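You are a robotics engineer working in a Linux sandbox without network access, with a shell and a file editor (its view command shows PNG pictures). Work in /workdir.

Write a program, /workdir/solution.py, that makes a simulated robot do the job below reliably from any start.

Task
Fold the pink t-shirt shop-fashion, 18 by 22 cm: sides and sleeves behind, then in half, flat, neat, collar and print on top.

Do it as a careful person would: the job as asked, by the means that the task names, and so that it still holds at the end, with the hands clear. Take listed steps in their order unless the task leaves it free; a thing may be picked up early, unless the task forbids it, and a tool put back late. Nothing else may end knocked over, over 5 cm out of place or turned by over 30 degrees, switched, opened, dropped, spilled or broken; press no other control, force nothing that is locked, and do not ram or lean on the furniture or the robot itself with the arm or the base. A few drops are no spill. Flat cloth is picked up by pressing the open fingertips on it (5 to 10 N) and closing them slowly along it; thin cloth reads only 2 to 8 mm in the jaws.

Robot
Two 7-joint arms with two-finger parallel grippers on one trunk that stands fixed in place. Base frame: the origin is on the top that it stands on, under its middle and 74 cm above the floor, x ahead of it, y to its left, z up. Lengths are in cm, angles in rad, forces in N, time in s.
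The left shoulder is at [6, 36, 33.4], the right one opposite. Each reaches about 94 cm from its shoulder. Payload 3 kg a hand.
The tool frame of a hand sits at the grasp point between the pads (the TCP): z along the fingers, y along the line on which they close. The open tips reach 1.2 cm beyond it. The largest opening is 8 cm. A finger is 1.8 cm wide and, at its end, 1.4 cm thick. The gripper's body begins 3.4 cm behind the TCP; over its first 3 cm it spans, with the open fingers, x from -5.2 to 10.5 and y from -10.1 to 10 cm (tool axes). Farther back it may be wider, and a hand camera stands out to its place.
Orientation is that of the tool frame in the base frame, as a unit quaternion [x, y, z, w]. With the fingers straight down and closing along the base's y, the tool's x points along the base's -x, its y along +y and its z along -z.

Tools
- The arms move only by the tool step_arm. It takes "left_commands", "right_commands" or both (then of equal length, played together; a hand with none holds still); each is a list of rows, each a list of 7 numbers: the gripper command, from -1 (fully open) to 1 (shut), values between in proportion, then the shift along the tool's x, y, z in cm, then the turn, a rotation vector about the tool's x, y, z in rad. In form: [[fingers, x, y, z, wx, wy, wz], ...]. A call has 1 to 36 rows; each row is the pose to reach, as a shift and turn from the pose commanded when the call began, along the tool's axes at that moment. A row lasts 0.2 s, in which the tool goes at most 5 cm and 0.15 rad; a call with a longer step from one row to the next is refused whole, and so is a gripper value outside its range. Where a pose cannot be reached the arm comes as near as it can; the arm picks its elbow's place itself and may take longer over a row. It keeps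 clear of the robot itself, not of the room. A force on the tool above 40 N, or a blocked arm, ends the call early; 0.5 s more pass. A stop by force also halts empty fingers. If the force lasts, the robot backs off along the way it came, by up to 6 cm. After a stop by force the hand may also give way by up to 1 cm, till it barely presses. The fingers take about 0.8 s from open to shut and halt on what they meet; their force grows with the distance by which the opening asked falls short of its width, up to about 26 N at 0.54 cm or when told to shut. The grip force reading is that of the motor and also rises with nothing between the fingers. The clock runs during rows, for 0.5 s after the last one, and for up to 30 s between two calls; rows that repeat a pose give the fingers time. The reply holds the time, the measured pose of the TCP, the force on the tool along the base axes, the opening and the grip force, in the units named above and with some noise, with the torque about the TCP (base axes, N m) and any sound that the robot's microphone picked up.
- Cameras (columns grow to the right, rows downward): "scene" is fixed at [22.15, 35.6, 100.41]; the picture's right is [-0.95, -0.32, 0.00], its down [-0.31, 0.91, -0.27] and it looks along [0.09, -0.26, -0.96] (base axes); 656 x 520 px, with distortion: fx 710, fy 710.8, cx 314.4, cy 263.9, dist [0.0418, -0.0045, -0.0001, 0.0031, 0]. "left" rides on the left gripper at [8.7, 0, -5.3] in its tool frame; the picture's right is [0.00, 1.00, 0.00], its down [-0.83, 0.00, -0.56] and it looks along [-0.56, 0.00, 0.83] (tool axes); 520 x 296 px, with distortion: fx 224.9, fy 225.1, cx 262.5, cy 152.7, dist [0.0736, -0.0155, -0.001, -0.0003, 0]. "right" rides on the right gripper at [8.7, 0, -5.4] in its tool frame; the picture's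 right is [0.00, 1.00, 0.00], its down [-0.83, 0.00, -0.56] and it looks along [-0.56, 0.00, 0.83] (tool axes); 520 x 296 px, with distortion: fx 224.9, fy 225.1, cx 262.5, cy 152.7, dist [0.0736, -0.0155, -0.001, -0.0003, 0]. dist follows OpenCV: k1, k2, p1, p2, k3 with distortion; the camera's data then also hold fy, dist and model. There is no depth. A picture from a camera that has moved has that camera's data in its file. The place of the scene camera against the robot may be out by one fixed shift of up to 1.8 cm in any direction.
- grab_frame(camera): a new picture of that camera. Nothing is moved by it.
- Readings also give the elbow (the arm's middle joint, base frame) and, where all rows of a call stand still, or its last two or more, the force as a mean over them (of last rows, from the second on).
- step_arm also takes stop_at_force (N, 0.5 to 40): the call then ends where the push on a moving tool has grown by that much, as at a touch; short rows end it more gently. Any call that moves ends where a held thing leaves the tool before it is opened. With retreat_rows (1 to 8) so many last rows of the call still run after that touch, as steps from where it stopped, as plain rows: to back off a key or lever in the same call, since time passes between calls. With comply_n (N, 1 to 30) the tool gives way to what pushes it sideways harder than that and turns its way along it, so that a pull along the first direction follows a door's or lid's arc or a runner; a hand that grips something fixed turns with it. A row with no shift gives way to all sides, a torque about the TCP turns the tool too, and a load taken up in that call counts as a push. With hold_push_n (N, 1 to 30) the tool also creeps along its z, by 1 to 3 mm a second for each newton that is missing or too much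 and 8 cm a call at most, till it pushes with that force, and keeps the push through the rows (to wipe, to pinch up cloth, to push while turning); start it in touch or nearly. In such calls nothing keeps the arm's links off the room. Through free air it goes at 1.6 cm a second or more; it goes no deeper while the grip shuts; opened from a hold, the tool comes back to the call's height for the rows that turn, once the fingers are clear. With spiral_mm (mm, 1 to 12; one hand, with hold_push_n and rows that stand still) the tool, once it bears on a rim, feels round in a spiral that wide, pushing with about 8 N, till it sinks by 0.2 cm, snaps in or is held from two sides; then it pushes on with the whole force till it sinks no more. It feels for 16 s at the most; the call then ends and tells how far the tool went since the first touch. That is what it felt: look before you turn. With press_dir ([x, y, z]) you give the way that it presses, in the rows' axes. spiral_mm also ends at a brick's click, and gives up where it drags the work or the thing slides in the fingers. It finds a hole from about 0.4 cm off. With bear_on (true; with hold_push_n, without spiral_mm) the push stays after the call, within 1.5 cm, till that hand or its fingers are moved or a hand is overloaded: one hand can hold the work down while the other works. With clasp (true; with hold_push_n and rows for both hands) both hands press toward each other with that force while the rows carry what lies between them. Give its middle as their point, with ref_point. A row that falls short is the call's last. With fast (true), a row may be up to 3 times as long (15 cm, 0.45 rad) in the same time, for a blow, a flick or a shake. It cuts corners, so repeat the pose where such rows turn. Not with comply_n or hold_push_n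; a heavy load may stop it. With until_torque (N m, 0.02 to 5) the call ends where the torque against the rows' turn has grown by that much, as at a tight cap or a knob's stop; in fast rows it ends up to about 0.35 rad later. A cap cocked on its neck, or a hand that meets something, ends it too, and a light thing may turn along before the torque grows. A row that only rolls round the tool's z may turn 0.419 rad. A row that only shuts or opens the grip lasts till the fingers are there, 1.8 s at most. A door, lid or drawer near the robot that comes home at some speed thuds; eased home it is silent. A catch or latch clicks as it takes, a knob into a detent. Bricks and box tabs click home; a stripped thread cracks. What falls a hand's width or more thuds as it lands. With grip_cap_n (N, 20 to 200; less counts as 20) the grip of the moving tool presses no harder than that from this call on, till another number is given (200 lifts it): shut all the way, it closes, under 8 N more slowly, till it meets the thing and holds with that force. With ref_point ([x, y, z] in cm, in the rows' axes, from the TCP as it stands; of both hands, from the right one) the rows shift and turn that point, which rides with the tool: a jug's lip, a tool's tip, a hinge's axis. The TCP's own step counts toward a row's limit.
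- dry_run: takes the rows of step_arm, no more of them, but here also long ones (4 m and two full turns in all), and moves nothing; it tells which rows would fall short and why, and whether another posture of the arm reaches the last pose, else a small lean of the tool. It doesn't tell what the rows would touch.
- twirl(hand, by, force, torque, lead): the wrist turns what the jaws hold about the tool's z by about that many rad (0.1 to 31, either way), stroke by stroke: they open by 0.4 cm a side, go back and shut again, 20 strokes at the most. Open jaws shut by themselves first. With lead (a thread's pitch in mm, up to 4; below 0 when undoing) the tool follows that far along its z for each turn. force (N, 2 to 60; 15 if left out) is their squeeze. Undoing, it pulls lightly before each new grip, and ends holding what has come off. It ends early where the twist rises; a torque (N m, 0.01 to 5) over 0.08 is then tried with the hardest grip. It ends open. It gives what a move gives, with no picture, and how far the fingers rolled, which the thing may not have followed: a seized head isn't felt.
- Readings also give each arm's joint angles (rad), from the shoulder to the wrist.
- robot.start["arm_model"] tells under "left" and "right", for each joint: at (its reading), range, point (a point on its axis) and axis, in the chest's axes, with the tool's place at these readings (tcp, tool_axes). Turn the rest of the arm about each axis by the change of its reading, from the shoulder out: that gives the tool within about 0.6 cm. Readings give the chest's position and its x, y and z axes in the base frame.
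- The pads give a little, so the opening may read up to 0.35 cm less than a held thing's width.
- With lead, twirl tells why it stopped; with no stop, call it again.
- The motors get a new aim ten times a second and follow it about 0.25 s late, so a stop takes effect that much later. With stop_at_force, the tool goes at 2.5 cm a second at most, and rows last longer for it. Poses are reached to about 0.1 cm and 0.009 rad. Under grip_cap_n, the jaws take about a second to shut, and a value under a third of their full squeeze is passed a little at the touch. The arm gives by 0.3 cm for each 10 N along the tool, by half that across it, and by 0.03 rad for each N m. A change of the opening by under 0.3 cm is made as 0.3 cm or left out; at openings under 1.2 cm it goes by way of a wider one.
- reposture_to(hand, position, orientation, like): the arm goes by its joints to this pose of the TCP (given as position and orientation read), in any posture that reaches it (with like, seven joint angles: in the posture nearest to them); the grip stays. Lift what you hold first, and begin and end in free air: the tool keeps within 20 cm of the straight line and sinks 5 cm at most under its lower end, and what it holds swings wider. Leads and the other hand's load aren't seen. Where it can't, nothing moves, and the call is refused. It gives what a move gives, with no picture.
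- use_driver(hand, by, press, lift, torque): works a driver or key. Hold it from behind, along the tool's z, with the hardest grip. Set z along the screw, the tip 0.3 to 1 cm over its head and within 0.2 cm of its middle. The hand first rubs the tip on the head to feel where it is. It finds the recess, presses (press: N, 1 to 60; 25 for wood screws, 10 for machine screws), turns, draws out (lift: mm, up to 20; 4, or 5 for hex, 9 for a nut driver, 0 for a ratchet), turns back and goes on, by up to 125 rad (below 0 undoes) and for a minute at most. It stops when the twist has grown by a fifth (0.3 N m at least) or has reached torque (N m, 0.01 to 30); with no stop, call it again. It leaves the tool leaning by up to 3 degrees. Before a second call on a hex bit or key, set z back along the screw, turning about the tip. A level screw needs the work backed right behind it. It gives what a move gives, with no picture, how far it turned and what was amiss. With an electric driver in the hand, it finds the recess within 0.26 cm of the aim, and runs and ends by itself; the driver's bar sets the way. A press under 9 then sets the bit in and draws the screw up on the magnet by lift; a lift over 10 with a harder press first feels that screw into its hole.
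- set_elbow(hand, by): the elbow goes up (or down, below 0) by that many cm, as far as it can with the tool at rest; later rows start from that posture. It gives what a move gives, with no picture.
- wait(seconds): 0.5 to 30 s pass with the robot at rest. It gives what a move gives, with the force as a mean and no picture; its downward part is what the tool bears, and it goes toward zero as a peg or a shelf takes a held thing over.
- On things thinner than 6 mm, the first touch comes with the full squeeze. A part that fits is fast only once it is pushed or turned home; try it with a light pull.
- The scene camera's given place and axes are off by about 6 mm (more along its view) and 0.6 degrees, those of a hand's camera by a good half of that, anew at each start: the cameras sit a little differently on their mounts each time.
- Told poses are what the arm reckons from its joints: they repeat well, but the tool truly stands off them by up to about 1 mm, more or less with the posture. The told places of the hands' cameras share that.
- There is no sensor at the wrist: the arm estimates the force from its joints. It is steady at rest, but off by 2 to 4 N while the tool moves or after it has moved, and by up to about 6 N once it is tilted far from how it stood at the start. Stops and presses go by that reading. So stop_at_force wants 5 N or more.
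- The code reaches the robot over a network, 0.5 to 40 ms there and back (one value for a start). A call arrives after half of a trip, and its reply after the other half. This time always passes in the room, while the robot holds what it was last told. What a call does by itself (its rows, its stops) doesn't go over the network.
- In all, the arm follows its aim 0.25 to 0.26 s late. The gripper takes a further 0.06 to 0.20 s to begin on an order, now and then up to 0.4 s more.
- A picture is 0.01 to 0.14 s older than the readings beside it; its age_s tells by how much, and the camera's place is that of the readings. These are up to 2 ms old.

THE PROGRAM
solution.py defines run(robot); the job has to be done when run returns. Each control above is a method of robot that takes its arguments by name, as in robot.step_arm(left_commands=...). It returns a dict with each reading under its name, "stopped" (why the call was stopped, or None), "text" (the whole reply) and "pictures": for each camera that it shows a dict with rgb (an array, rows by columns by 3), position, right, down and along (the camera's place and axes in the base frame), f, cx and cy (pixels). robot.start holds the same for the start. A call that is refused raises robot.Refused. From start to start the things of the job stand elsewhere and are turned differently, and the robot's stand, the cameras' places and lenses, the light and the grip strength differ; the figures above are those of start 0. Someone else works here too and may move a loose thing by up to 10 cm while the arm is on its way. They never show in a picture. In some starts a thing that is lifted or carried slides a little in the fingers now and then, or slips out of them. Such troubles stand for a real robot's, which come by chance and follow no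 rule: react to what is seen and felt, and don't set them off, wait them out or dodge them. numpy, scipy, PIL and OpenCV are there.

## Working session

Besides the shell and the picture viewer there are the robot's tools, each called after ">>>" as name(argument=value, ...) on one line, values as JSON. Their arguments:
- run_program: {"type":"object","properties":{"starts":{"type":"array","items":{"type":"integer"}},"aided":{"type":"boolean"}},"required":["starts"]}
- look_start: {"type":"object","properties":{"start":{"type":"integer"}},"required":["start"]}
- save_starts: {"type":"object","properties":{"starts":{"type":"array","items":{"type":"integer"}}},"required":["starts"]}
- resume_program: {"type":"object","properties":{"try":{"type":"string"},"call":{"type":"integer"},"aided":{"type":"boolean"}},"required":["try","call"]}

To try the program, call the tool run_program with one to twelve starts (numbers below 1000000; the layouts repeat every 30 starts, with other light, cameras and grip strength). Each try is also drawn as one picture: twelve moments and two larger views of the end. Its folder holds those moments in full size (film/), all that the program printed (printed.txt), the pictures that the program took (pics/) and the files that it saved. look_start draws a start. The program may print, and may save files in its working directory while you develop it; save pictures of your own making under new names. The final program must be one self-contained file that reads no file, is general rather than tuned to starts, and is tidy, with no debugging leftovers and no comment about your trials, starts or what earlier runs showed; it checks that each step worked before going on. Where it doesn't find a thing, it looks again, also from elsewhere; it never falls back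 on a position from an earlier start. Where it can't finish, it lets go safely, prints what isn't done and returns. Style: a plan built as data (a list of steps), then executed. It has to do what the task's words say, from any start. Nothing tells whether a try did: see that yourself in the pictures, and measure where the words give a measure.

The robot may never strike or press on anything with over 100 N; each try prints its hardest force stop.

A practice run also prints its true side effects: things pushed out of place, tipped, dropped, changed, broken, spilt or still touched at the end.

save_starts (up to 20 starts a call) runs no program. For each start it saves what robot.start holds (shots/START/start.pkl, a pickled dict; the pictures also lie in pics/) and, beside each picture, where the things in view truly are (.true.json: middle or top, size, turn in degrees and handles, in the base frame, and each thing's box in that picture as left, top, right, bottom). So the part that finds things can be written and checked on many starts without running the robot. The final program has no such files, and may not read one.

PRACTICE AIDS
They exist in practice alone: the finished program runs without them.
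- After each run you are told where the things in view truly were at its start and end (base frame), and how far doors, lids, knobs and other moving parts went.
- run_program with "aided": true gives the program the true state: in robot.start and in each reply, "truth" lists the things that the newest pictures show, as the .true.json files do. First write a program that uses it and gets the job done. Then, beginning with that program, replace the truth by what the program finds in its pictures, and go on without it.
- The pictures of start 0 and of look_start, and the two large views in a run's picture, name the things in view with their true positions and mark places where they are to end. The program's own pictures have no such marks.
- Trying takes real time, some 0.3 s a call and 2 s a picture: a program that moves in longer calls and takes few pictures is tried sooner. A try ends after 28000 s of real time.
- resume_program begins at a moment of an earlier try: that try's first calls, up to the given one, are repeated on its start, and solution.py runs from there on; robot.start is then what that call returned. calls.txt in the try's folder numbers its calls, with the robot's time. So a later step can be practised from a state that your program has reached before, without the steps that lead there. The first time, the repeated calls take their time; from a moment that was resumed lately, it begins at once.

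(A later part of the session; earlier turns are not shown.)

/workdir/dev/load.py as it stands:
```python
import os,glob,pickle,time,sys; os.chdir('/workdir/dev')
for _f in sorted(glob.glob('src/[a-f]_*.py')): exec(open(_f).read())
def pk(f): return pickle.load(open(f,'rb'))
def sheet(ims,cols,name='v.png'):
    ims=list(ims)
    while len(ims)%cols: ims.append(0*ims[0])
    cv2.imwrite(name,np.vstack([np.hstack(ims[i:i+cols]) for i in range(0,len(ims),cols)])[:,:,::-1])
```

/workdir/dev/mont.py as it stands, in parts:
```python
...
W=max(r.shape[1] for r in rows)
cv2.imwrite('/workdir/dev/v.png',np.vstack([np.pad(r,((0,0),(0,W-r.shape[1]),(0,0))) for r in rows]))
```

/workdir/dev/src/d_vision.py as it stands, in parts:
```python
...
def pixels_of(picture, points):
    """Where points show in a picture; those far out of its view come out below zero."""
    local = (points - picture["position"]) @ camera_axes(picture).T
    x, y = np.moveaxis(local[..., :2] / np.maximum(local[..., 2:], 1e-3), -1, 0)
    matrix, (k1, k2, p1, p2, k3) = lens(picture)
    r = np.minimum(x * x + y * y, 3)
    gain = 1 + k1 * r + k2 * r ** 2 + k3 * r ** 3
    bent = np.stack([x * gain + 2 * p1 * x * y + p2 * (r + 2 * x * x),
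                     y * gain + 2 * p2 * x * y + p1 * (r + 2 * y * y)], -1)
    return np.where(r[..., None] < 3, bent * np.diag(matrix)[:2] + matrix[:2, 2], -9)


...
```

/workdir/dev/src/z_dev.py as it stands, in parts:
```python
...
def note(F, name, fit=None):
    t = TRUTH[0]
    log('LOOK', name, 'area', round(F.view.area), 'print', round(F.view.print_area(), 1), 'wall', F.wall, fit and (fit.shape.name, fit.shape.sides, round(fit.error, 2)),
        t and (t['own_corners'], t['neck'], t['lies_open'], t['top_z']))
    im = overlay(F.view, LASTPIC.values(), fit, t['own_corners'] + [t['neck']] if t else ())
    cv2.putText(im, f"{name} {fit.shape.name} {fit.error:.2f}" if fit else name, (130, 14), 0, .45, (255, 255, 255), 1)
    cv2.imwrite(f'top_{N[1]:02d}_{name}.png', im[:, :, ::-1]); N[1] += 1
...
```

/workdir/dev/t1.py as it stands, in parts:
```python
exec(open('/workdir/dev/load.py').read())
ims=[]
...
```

>>> run_program(starts=[0,1,2,3,4,5,6,7,8,9,10,11], aided=true)

```text
start 0: the program ran to its end; ended at 102 s after 52 calls; force stops 0; side effects: none; picture: runs/009_start0/film.png
truly, at the start (base frame, cm): pink t-shirt middle [28.0, 33.8, 2.2], its own corners (two of the hem, then the upper outer ends) [[31.8, 29.7, 0.3], [27.3, 34.0, 0.2], [32.9, 38.8, 0.1], [18.4, 26.1, 0.2]], the middle of its top edge [23.3, 37.1, 0.2], 22% lying open; gear clock leaflet middle [50.3, 76.5, 9.3], turned -90.0 degrees
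truly, at the end (base frame, cm): pink t-shirt middle [43.5, 1.2, 2.3], its own corners (two of the hem, then the upper outer ends) [[51.1, 4.2, 3.3], [51.9, 7.3, 0.2], [45.7, -5.8, 0.1], [31.9, -2.1, 0.2]], the middle of its top edge [41.3, -3.3, 0.5], 24% lying open
spread 102.1

start 1: the program ran to its end; ended at 120 s after 62 calls; force stops 0; side effects: none; picture: runs/009_start1/film.png
truly, at the start (base frame, cm): pink t-shirt middle [29.2, 36.5, 2.2], its own corners (two of the hem, then the upper outer ends) [[33.5, 32.9, 0.3], [28.5, 36.6, 0.2], [33.5, 42.1, 0.1], [20.7, 27.7, 0.2]], the middle of its top edge [24.1, 39.2, 0.2], 22% lying open
truly, at the end (base frame, cm): pink t-shirt middle [38.9, -3.0, 1.0], its own corners (two of the hem, then the upper outer ends) [[38.8, 15.3, 0.6], [45.7, 17.1, 0.2], [39.8, -11.6, 1.6], [43.4, -16.8, 0.6]], the middle of its top edge [40.8, -20.2, 1.3], 40% lying open
done 119.4

start 2: the program ran to its end; ended at 139 s after 69 calls; force stops 0; side effects: none; picture: runs/009_start2/film.png
truly, at the start (base frame, cm): pink t-shirt middle [32.2, 25.9, 2.2], its own corners (two of the hem, then the upper outer ends) [[33.6, 20.5, 0.3], [31.7, 26.4, 0.2], [38.9, 27.9, 0.1], [20.1, 23.7, 0.2]], the middle of its top edge [29.7, 31.1, 0.2], 22% lying open
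truly, at the end (base frame, cm): pink t-shirt middle [33.9, 3.5, 0.9], its own corners (two of the hem, then the upper outer ends) [[48.4, -13.9, 0.8], [31.5, -15.5, 0.2], [15.6, 10.3, 0.1], [37.5, 16.3, 1.8]], the middle of its top edge [33.8, 20.5, 0.2], 64% lying open
second 139.2

start 3: the program ran to its end; ended at 93 s after 57 calls; force stops 0; side effects: none; picture: runs/009_start3/film.png
truly, at the start (base frame, cm): pink t-shirt middle [35.5, 28.7, 2.2], its own corners (two of the hem, then the upper outer ends) [[38.5, 24.0, 0.3], [34.9, 29.0, 0.2], [41.2, 32.8, 0.1], [24.7, 22.8, 0.2]], the middle of its top edge [31.4, 32.8, 0.2], 22% lying open; gear clock leaflet middle [60.4, 71.5, 9.3], turned -90.0 degrees
truly, at the end (base frame, cm): pink t-shirt middle [38.6, -4.4, 1.3], its own corners (two of the hem, then the upper outer ends) [[32.8, 13.7, 0.2], [50.4, 11.6, 0.9], [44.8, -14.6, 3.2], [32.5, -19.0, 1.3]], the middle of its top edge [45.7, -21.1, 0.2], 43% lying open
done 93.0

start 4: the program ran to its end; ended at 104 s after 55 calls; force stops 0; side effects: none; picture: runs/009_start4/film.png
truly, at the start (base frame, cm): pink t-shirt middle [33.5, 23.7, 2.2], its own corners (two of the hem, then the upper outer ends) [[37.1, 19.4, 0.3], [32.9, 24.0, 0.2], [38.7, 28.5, 0.1], [23.5, 16.6, 0.2]], the middle of its top edge [29.0, 27.3, 0.2], 22% lying open; gear clock leaflet middle [60.3, 71.5, 9.3], turned -90.0 degrees
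truly, at the end (base frame, cm): pink t-shirt middle [29.3, 3.9, 1.2], its own corners (two of the hem, then the upper outer ends) [[28.5, -20.0, 1.3], [45.4, 2.5, 0.2], [25.8, 31.1, 1.2], [27.6, -16.2, 2.1]], the middle of its top edge [26.5, 6.9, 0.2], 44% lying open
spread 104.3

start 5: the program ran to its end; ended at 80 s after 41 calls; force stops 0; side effects: none; picture: runs/009_start5/film.png
truly, at the start (base frame, cm): pink t-shirt middle [25.8, 23.6, 2.2], its own corners (two of the hem, then the upper outer ends) [[28.3, 18.6, 0.3], [25.2, 24.0, 0.2], [31.9, 27.1, 0.1], [14.5, 18.8, 0.2]], the middle of its top edge [22.2, 28.1, 0.2], 22% lying open; gear clock leaflet middle [55.4, 71.5, 9.3], turned -90.0 degrees
truly, at the end (base frame, cm): pink t-shirt middle [34.6, 3.9, 0.8], its own corners (two of the hem, then the upper outer ends) [[40.0, 16.3, 2.3], [34.2, 14.0, 0.2], [14.2, 7.5, 0.1], [47.2, -14.8, 1.1]], the middle of its top edge [28.5, -13.0, 0.2], 64% lying open
second 80.3

start 6: the program ran to its end; ended at 129 s after 68 calls; force stops 0; side effects: none; picture: runs/009_start6/film.png
truly, at the start (base frame, cm): pink t-shirt middle [36.6, 26.9, 2.2], its own corners (two of the hem, then the upper outer ends) [[37.1, 21.4, 0.3], [36.2, 27.5, 0.2], [43.6, 27.9, 0.1], [24.3, 26.7, 0.2]], the middle of its top edge [34.9, 32.4, 0.2], 22% lying open; gear clock leaflet middle [60.3, 71.5, 9.3], turned -90.0 degrees
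truly, at the end (base frame, cm): pink t-shirt middle [39.8, -7.7, 1.6], its own corners (two of the hem, then the upper outer ends) [[36.5, -12.3, 2.7], [50.2, 14.5, 0.4], [44.4, -14.8, 4.8], [22.5, -14.6, 0.8]], the middle of its top edge [42.2, -22.9, 0.2], 33% lying open
second 129.4

start 7: the program ran to its end; ended at 98 s after 41 calls; force stops 0; side effects: none; picture: runs/009_start7/film.png
truly, at the start (base frame, cm): pink t-shirt middle [33.1, 37.7, 2.2], its own corners (two of the hem, then the upper outer ends) [[36.2, 33.0, 0.3], [32.4, 38.0, 0.2], [38.6, 41.9, 0.1], [22.4, 31.4, 0.1]], the middle of its top edge [28.9, 41.6, 0.2], 22% lying open; gear clock leaflet middle [60.3, 76.5, 9.3], turned -90.0 degrees
truly, at the end (base frame, cm): pink t-shirt middle [33.4, -3.6, 1.2], its own corners (two of the hem, then the upper outer ends) [[31.6, 14.2, 0.1], [45.7, 11.2, 4.3], [38.1, -14.5, 2.0], [11.0, -13.8, 0.6]], the middle of its top edge [36.3, -17.7, 0.2], 56% lying open
second 97.6

start 8: the program ran to its end; ended at 89 s after 48 calls; force stops 0; side effects: none; picture: runs/009_start8/film.png
truly, at the start (base frame, cm): pink t-shirt middle [29.0, 20.4, 2.2], its own corners (two of the hem, then the upper outer ends) [[30.4, 15.0, 0.3], [28.6, 20.9, 0.2], [35.8, 22.4, 0.1], [16.9, 18.3, 0.2]], the middle of its top edge [26.5, 25.6, 0.2], 22% lying open; gear clock leaflet middle [55.4, 71.5, 9.3], turned -90.0 degrees
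truly, at the end (base frame, cm): pink t-shirt middle [34.6, -2.8, 1.0], its own corners (two of the hem, then the upper outer ends) [[32.5, 13.0, 0.2], [48.1, 15.3, 0.3], [38.2, -15.6, 2.0], [16.9, -7.7, 0.1]], the middle of its top edge [35.5, -18.9, 0.2], 59% lying open
second 89.3

start 9: the program ran to its end; ended at 87 s after 41 calls; force stops 0; side effects: none; picture: runs/009_start9/film.png
truly, at the start (base frame, cm): pink t-shirt middle [37.9, 26.1, 2.2], its own corners (two of the hem, then the upper outer ends) [[39.8, 20.8, 0.3], [37.4, 26.5, 0.2], [44.4, 28.8, 0.1], [26.1, 22.8, 0.1]], the middle of its top edge [34.9, 31.0, 0.2], 22% lying open; gear clock leaflet middle [60.4, 76.5, 9.3], turned -90.0 degrees
truly, at the end (base frame, cm): pink t-shirt middle [38.1, -3.9, 1.1], its own corners (two of the hem, then the upper outer ends) [[28.0, 4.6, 2.4], [50.8, 13.6, 0.3], [45.7, -13.5, 2.2], [20.6, -15.5, 0.4]], the middle of its top edge [46.1, -20.4, 0.5], 46% lying open
second 87.2

start 10: the program ran to its end; ended at 124 s after 59 calls; force stops 0; side effects: none; picture: runs/009_start10/film.png
truly, at the start (base frame, cm): pink t-shirt middle [28.5, 25.3, 2.2], its own corners (two of the hem, then the upper outer ends) [[32.3, 21.3, 0.3], [27.8, 25.5, 0.2], [33.3, 30.4, 0.1], [19.0, 17.4, 0.1]], the middle of its top edge [23.7, 28.5, 0.2], 22% lying open; gear clock leaflet middle [55.3, 71.5, 9.3], turned -90.0 degrees
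truly, at the end (base frame, cm): pink t-shirt middle [37.0, -3.0, 1.1], its own corners (two of the hem, then the upper outer ends) [[29.8, 15.4, 0.2], [48.6, 14.8, 0.8], [38.7, -16.9, 1.2], [37.4, -12.2, 2.5]], the middle of its top edge [34.4, -21.2, 0.2], 41% lying open
done 124.2

start 11: the program ran to its end; ended at 102 s after 51 calls; force stops 1, the hardest at 40 N; side effects: none; picture: runs/009_start11/film.png
truly, at the start (base frame, cm): pink t-shirt middle [35.2, 29.7, 2.2], its own corners (two of the hem, then the upper outer ends) [[38.1, 25.0, 0.3], [34.6, 30.1, 0.2], [40.9, 33.8, 0.1], [24.3, 23.9, 0.2]], the middle of its top edge [31.1, 33.8, 0.2], 22% lying open; gear clock leaflet middle [60.3, 71.5, 9.3], turned -90.0 degrees
truly, at the end (base frame, cm): pink t-shirt middle [37.4, -4.6, 1.3], its own corners (two of the hem, then the upper outer ends) [[29.3, 13.8, 0.2], [47.4, 15.2, 3.4], [45.1, -13.5, 1.5], [22.1, -19.9, 0.2]], the middle of its top edge [45.3, -13.0, 0.9], 47% lying open
second 102.1
```

```bash
cd /workdir; for s in 0 1 2 3 4 5 6 7 8 9 10 11; do echo "== $s"; grep -E "TROUBLE|LOOK|REACH|stopped in" runs/009_start$s/log.txt | grep -v "^\[pinch.*force on th" | cut -c1-130; done
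cat > dev/tops.py <<'E'
import sys,glob,cv2,numpy as np
# tops.py run cols scale [pattern] [starts]
run,cols,sc=sys.argv[1],int(sys.argv[2]),float(sys.argv[3]); pat=sys.argv[4] if len(sys.argv)>4 else '*'; st=sys.argv[5:]
ims=[]
for d in sorted(glob.glob(f'/workdir/runs/{run}_start*'),key=lambda d:int(d.split('start')[-1])):
    s=d.split('start')[-1]
    if st and s not in st: continue
    for f in sorted(glob.glob(d+f'/top_{pat}.png')):
        if 'top_00' in f and pat=='*': continue
        o=cv2.imread(f); im=np.vstack([o[:18,120:410],o[64:,130:420]]); im=cv2.resize(im,None,fx=sc,fy=sc,interpolation=cv2.INTER_CUBIC)
        cv2.putText(im,s+':'+f.split('top_')[-1][:2],(3,im.shape[0]-5),0,.5,(0,0,255),2); ims.append(im)
while len(ims)%cols: ims.append(0*ims[0])
cv2.imwrite('/workdir/dev/v.png',np.vstack([np.hstack(ims[i:i+cols]) for i in range(0,len(ims),cols)]))
E
python3 dev/tops.py 009 6 1.1
```

```text
== 0
LOOK spread area 325 print 0.0 wall 62.0 ('diagonal', (-1,), np.float64(7.03)) ([[31.8, 29.7, 0.3], [27.3, 34.0, 0.2], [32.9, 38.8
TROUBLE the left hand has no cloth
LOOK spread area 338 print 0.0 wall 62.0 ('diagonal', (-1,), np.float64(6.92)) ([[31.5, 29.9, 0.3], [27.3, 34.4, 0.2], [33.1, 39.8
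TROUBLE the left hand has no cloth
LOOK spread area 340 print 0.0 wall 62.0 ('diagonal', (-1,), np.float64(6.84)) ([[31.3, 29.8, 0.3], [27.3, 34.4, 0.2], [33.4, 39.8
TROUBLE the left hand has no cloth
LOOK spread area 346 print 0.0 wall 62.0 ('diagonal', (1,), np.float64(6.26)) ([[51.1, 4.2, 3.3], [51.9, 7.3, 0.2], [45.7, -5.8, 0
== 1
LOOK spread area 335 print 0.0 wall 66.5 ('diagonal', (-1,), np.float64(6.85)) ([[33.5, 32.9, 0.3], [28.5, 36.6, 0.2], [33.5, 42.1
LOOK spread area 1082 print 3.9 wall 66.5 ('yoke over', (1, -1), np.float64(1.65)) ([[57.1, -16.3, 0.2], [58.4, 16.1, 0.5], [26.8,
TROUBLE the right hand has no cloth
LOOK spread area 1081 print 3.1 wall 66.5 ('yoke over', (1, -1), np.float64(1.65)) ([[57.9, -15.1, 0.2], [58.5, 16.1, 0.5], [28.0,
LOOK second area 955 print 0.0 wall 66.5 ('one side folded', (1,), np.float64(1.49)) ([[37.9, 14.7, 0.6], [53.4, 19.6, 0.2], [56.8
LOOK second area 598 print 0.0 wall 66.5 None ([[38.8, 15.3, 0.6], [45.7, 17.1, 0.2], [39.8, -11.6, 1.6], [43.4, -16.8, 0.6]], [40
== 2
LOOK spread area 319 print 0.0 wall 72.25 ('diagonal', (-1,), np.float64(7.18)) ([[33.6, 20.5, 0.3], [31.7, 26.4, 0.2], [38.9, 27.
LOOK spread area 541 print 0.0 wall 72.25 ('diagonal', (1,), np.float64(3.63)) ([[41.5, 5.7, 0.2], [25.4, 27.2, 0.5], [30.5, 24.1,
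LOOK spread area 750 print 0.0 wall 72.25 ('diagonal', (-1,), np.float64(1.35)) ([[29.8, -22.0, 1.2], [44.9, -5.9, 1.1], [32.4, 21
== 3
LOOK spread area 330 print 0.0 wall 71.75 ('diagonal', (-1,), np.float64(6.97)) ([[38.5, 24.0, 0.3], [34.9, 29.0, 0.2], [41.2, 32.
LOOK spread area 851 print 0.0 wall 71.75 ('diagonal', (1,), np.float64(1.61)) ([[48.6, 3.1, 1.7], [26.8, 24.4, 0.1], [49.4, 14.9,
LOOK second area 832 print 0.0 wall 71.75 ('one side folded', (-1,), np.float64(2.17)) ([[30.2, 13.9, 0.2], [50.4, 11.6, 0.9], [45
LOOK second area 628 print 0.0 wall 71.75 None ([[32.8, 13.7, 0.2], [50.4, 11.6, 0.9], [44.8, -14.6, 3.2], [32.5, -19.0, 1.3]], [4
== 4
LOOK spread area 329 print 0.0 wall 71.75 ('diagonal', (-1,), np.float64(6.99)) ([[37.1, 19.4, 0.3], [32.9, 24.0, 0.2], [38.7, 28.
LOOK spread area 1026 print 0.0 wall 71.75 ('yoke over', (1, -1), np.float64(2.32)) ([[56.2, -13.7, 0.2], [53.2, 17.9, 0.5], [30.9
LOOK spread area 644 print 0.0 wall 71.75 ('diagonal', (-1,), np.float64(2.5)) ([[28.5, -20.0, 1.3], [45.4, 2.5, 0.2], [25.8, 31.1
== 5
LOOK spread area 326 print 0.0 wall 67.25 ('diagonal', (-1,), np.float64(7.08)) ([[28.3, 18.6, 0.3], [25.2, 24.0, 0.2], [31.9, 27.
LOOK spread area 764 print 0.0 wall 67.25 ('diagonal', (-1,), np.float64(1.72)) ([[50.7, 3.6, 0.3], [31.6, 28.3, 0.2], [25.0, 25.3
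LOOK second area 966 print 2.6 wall 67.25 ('one side folded', (1,), np.float64(2.88)) ([[40.0, 16.3, 2.3], [34.2, 14.0, 0.2], [14.
== 6
LOOK spread area 328 print 0.0 wall 72.0 ('diagonal', (-1,), np.float64(7.02)) ([[37.1, 21.4, 0.3], [36.2, 27.5, 0.2], [43.6, 27.9
TROUBLE the left hand has no cloth
LOOK spread area 347 print 0.0 wall 72.0 ('diagonal', (1,), np.float64(5.57)) ([[47.3, 8.8, 0.2], [42.8, 0.7, 0.2], [54.3, -11.0, 
LOOK spread area 798 print 0.0 wall 72.0 ('diagonal', (1,), np.float64(1.46)) ([[46.8, 4.5, 1.2], [25.1, 26.5, 0.6], [46.4, 12.1, 
LOOK second area 492 print 0.0 wall 72.0 ('one side folded', (-1,), np.float64(5.44)) ([[36.5, -12.3, 2.7], [50.2, 14.5, 0.4], [44
== 7
LOOK spread area 332 print 0.0 wall 71.25 ('diagonal', (-1,), np.float64(6.92)) ([[36.2, 33.0, 0.3], [32.4, 38.0, 0.2], [38.6, 41.
LOOK spread area 917 print 0.0 wall 71.25 ('diagonal', (1,), np.float64(1.51)) ([[45.7, 1.6, 0.2], [25.7, 24.8, 0.6], [53.1, 13.7,
LOOK second area 841 print 0.0 wall 71.25 ('one side folded', (-1,), np.float64(2.73)) ([[31.6, 14.2, 0.1], [45.7, 11.2, 4.3], [38
== 8
LOOK spread area 325 print 0.0 wall 66.25 ('diagonal', (1,), np.float64(7.11)) ([[30.4, 15.0, 0.3], [28.6, 20.9, 0.2], [35.8, 22.4
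LOOK spread area 803 print 0.0 wall 66.25 ('diagonal', (1,), np.float64(1.73)) ([[46.6, 3.8, 1.7], [26.3, 25.8, 1.3], [52.6, 10.6,
LOOK second area 875 print 0.0 wall 66.25 ('one side folded', (-1,), np.float64(2.35)) ([[32.5, 13.0, 0.2], [48.1, 15.3, 0.3], [38
== 9
LOOK spread area 331 print 0.0 wall 71.75 ('diagonal', (-1,), np.float64(6.94)) ([[39.8, 20.8, 0.3], [37.4, 26.5, 0.2], [44.4, 28.
LOOK spread area 848 print 0.0 wall 71.75 ('diagonal', (1,), np.float64(1.65)) ([[48.1, 3.0, 1.5], [26.6, 25.2, 0.4], [49.7, 14.7,
LOOK second area 681 print 0.0 wall 71.75 ('one side folded', (-1,), np.float64(3.88)) ([[28.0, 4.6, 2.4], [50.8, 13.6, 0.3], [45.
== 10
LOOK spread area 343 print 0.0 wall 67.5 ('diagonal', (-1,), np.float64(6.82)) ([[32.3, 21.3, 0.3], [27.8, 25.5, 0.2], [33.3, 30.4
LOOK spread area 1085 print 0.0 wall 67.5 ('diagonal', (1,), np.float64(1.24)) ([[43.9, 3.1, 0.6], [27.4, 25.0, 2.2], [56.6, 11.5,
LOOK second area 935 print 0.0 wall 67.5 ('one side folded', (-1,), np.float64(1.99)) ([[27.8, 15.7, 0.2], [48.5, 14.8, 0.9], [38.
LOOK second area 629 print 0.0 wall 67.5 None ([[29.8, 15.4, 0.2], [48.6, 14.8, 0.8], [38.7, -16.9, 1.2], [37.4, -12.2, 2.5]], [34
== 11
LOOK spread area 327 print 0.0 wall 71.5 ('diagonal', (-1,), np.float64(7.05)) ([[38.1, 25.0, 0.3], [34.6, 30.1, 0.2], [40.9, 33.8
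LOOK spread area 854 print 0.0 wall 71.5 ('diagonal', (1,), np.float64(1.6)) ([[49.7, 0.6, 1.6], [30.5, 25.6, 0.6], [50.6, 14.5, 0
TROUBLE stopped in row 6 (left hand): the force on the tool passed its limit at 40 N (the readings are from after the stop); the c
LOOK spread area 854 print 0.0 wall 71.5 ('diagonal', (1,), np.float64(1.57)) ([[49.8, 1.1, 1.6], [30.0, 25.8, 0.3], [51.3, 14.2, 
LOOK second area 696 print 0.0 wall 71.5 ('one side folded', (-1,), np.float64(3.59)) ([[29.3, 13.8, 0.2], [47.4, 15.2, 3.4], [45.
```

View /workdir/dev/v.png

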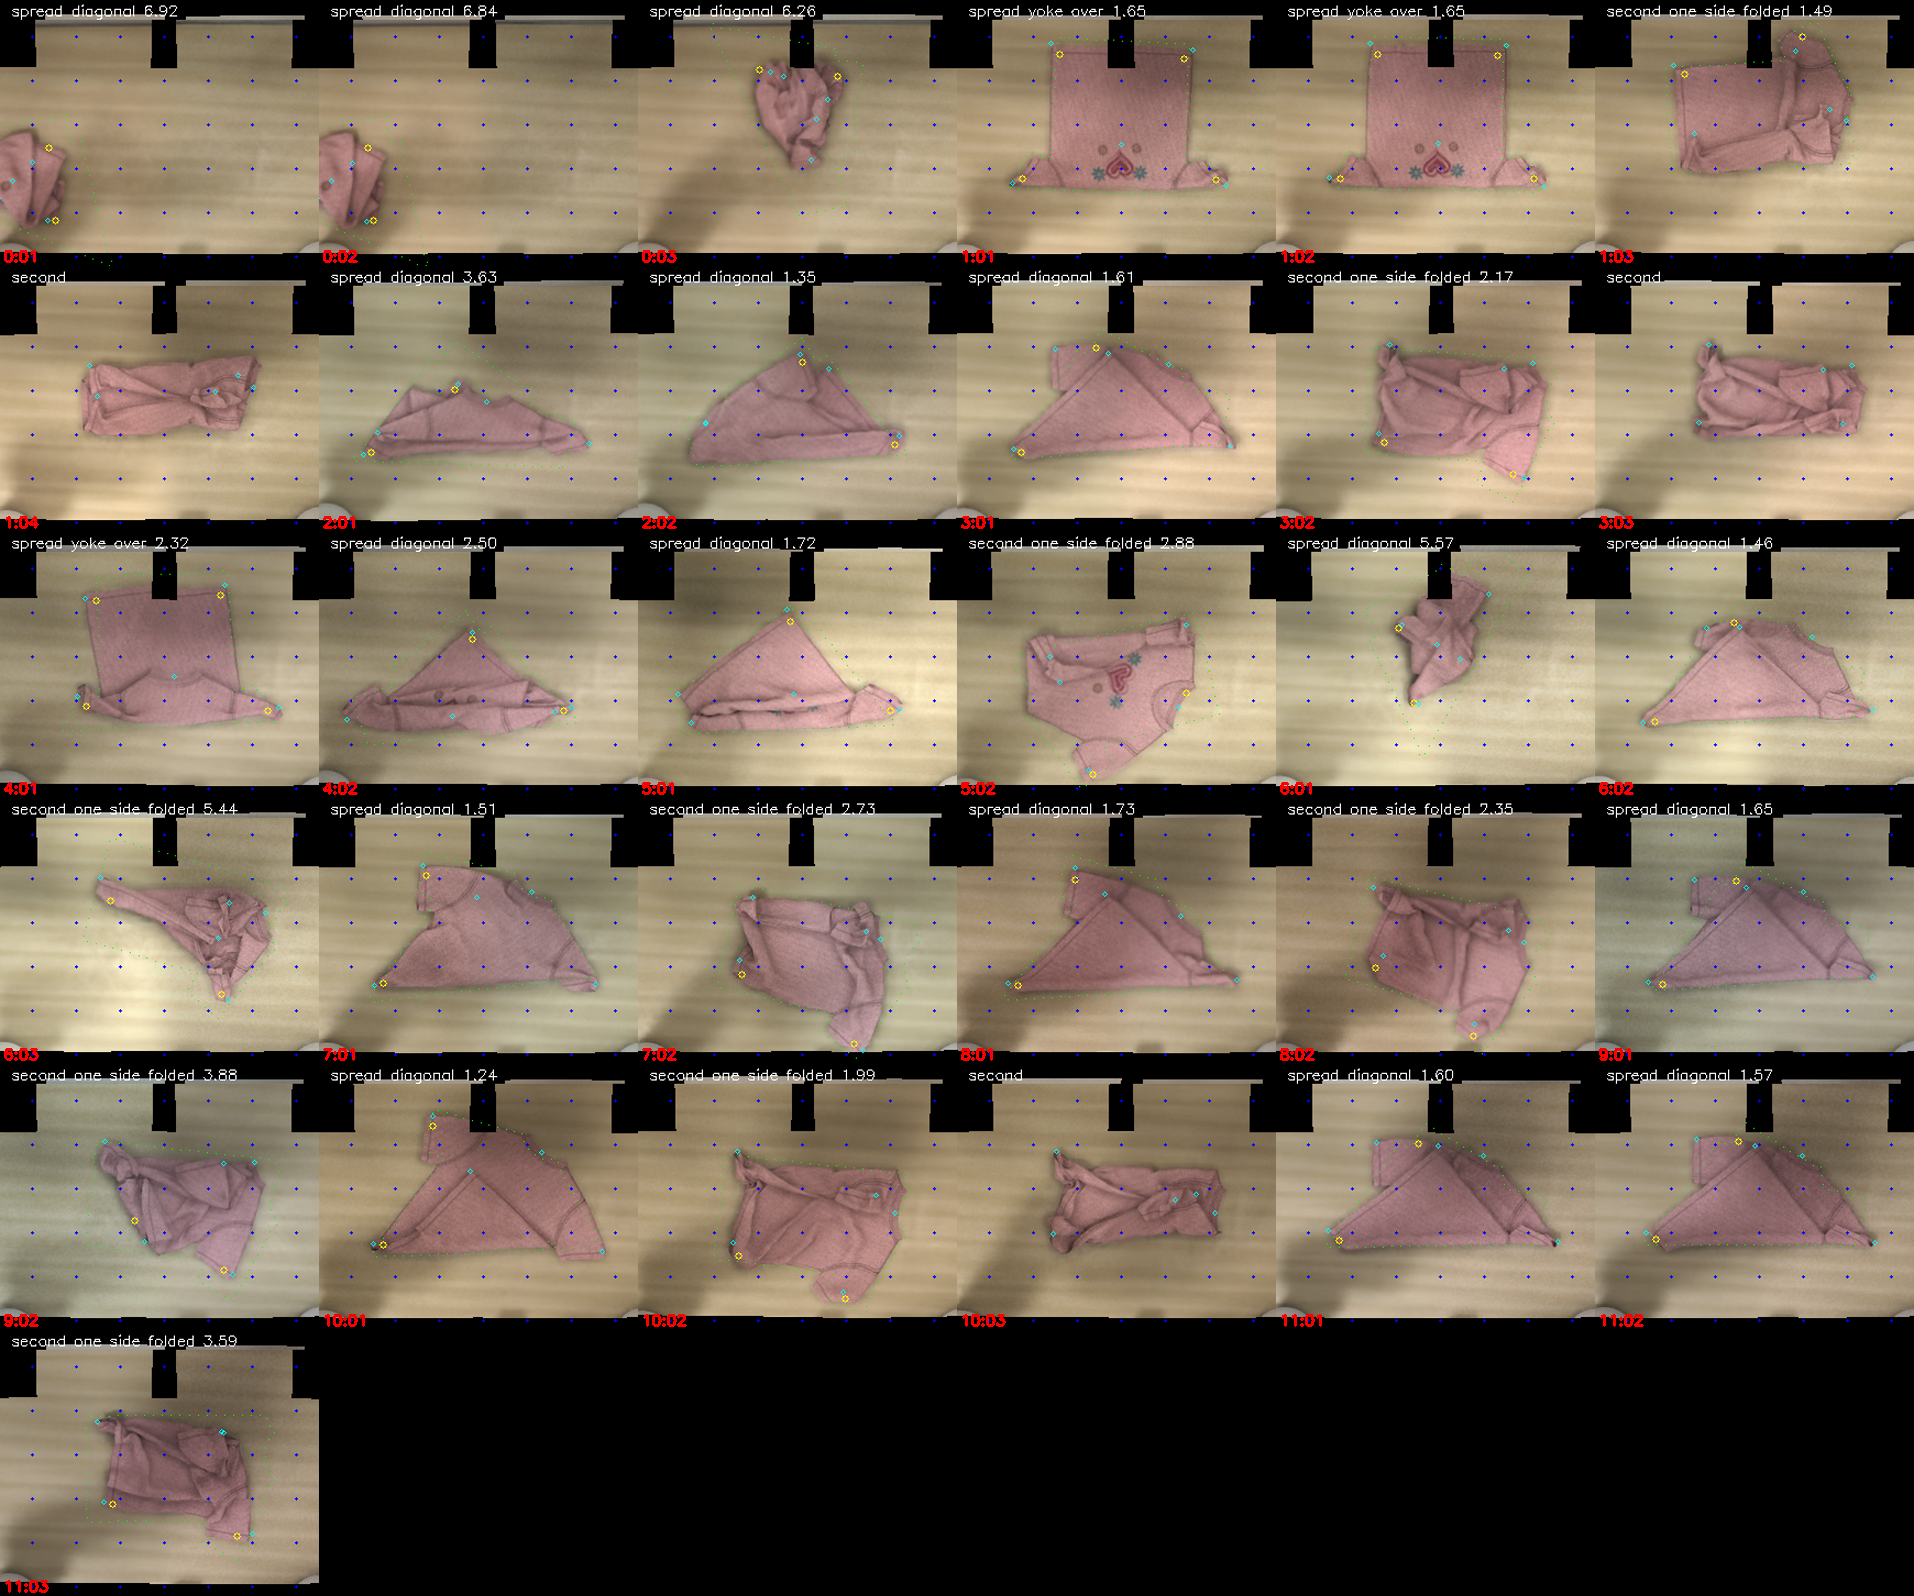

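```bash
cd /workdir; cat > dev/zt.py <<'E'
exec(open('/workdir/dev/load.py').read())
# zt.py cols res run start:look ...   high-res merged top views
cols,res,run=int(sys.argv[1]),float(sys.argv[2]),sys.argv[3]; ims=[]
x0,x1,y0,y1=map(float,os.environ.get('BOX','10,64,-30,30').split(','))
G=np.stack(np.meshgrid(x1-np.arange(int((x1-x0)*res))/res,y1-np.arange(int((y1-y0)*res))/res,indexing='ij'),-1)
for a in sys.argv[4:]:
    s,k=a.split(':'); fs=sorted(glob.glob(f'../runs/{run}_start{s}/snap_*_look.pkl')); k=int(k); fs=fs[2*k:2*k+2] if k>=0 else fs[-2:]; acc=0; ws=1e-9
    for f in fs:
        d=pk(f); t=d.pop('truth'); (h,p),=d.items()
        uv=pixels_of(p,np.dstack([G,0*G[...,0]+.5])).astype(np.float32); rgb=cv2.remap(p['rgb'],uv[...,0],uv[...,1],cv2.INTER_LANCZOS4).astype(float)
        rgb*=170/np.percentile(rgb[...,1],75)
        w=np.exp(-np.sum((G-p['position'][:2])**2,-1)/9**2)[...,None]*1e9+1e-6; acc=acc+w*rgb; ws=ws+w
    im=np.clip(acc/ws,0,255).astype(np.uint8).copy(); px=lambda p:(int((y1-p[1])*res),int((x1-p[0])*res))
    for x in range(0,80,5):
        for y in range(-60,61,5): cv2.circle(im,px((x,y)),1+(x%10==0 and y%10==0),(0,0,255),-1)
        if x%10==0: cv2.putText(im,str(x),px((x,y1)),0,.4,(0,0,0),1)
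    for y in range(-60,61,10): cv2.putText(im,str(y),px((x0+.5,y+.7)),0,.4,(0,0,0),1)
    if t:
        for p in t['own_corners']+[t['neck']]: cv2.circle(im,px(p),3,(0,255,255),1)
    cv2.putText(im,a,(30,18),0,.6,(255,0,0),2); ims.append(im)
sheet(ims,cols)
E
python3 dev/zt.py 3 10 009 1:1 1:3 1:4 10:1 10:2 10:3 7:1 7:2 5:2
```

```text
(no output)
```

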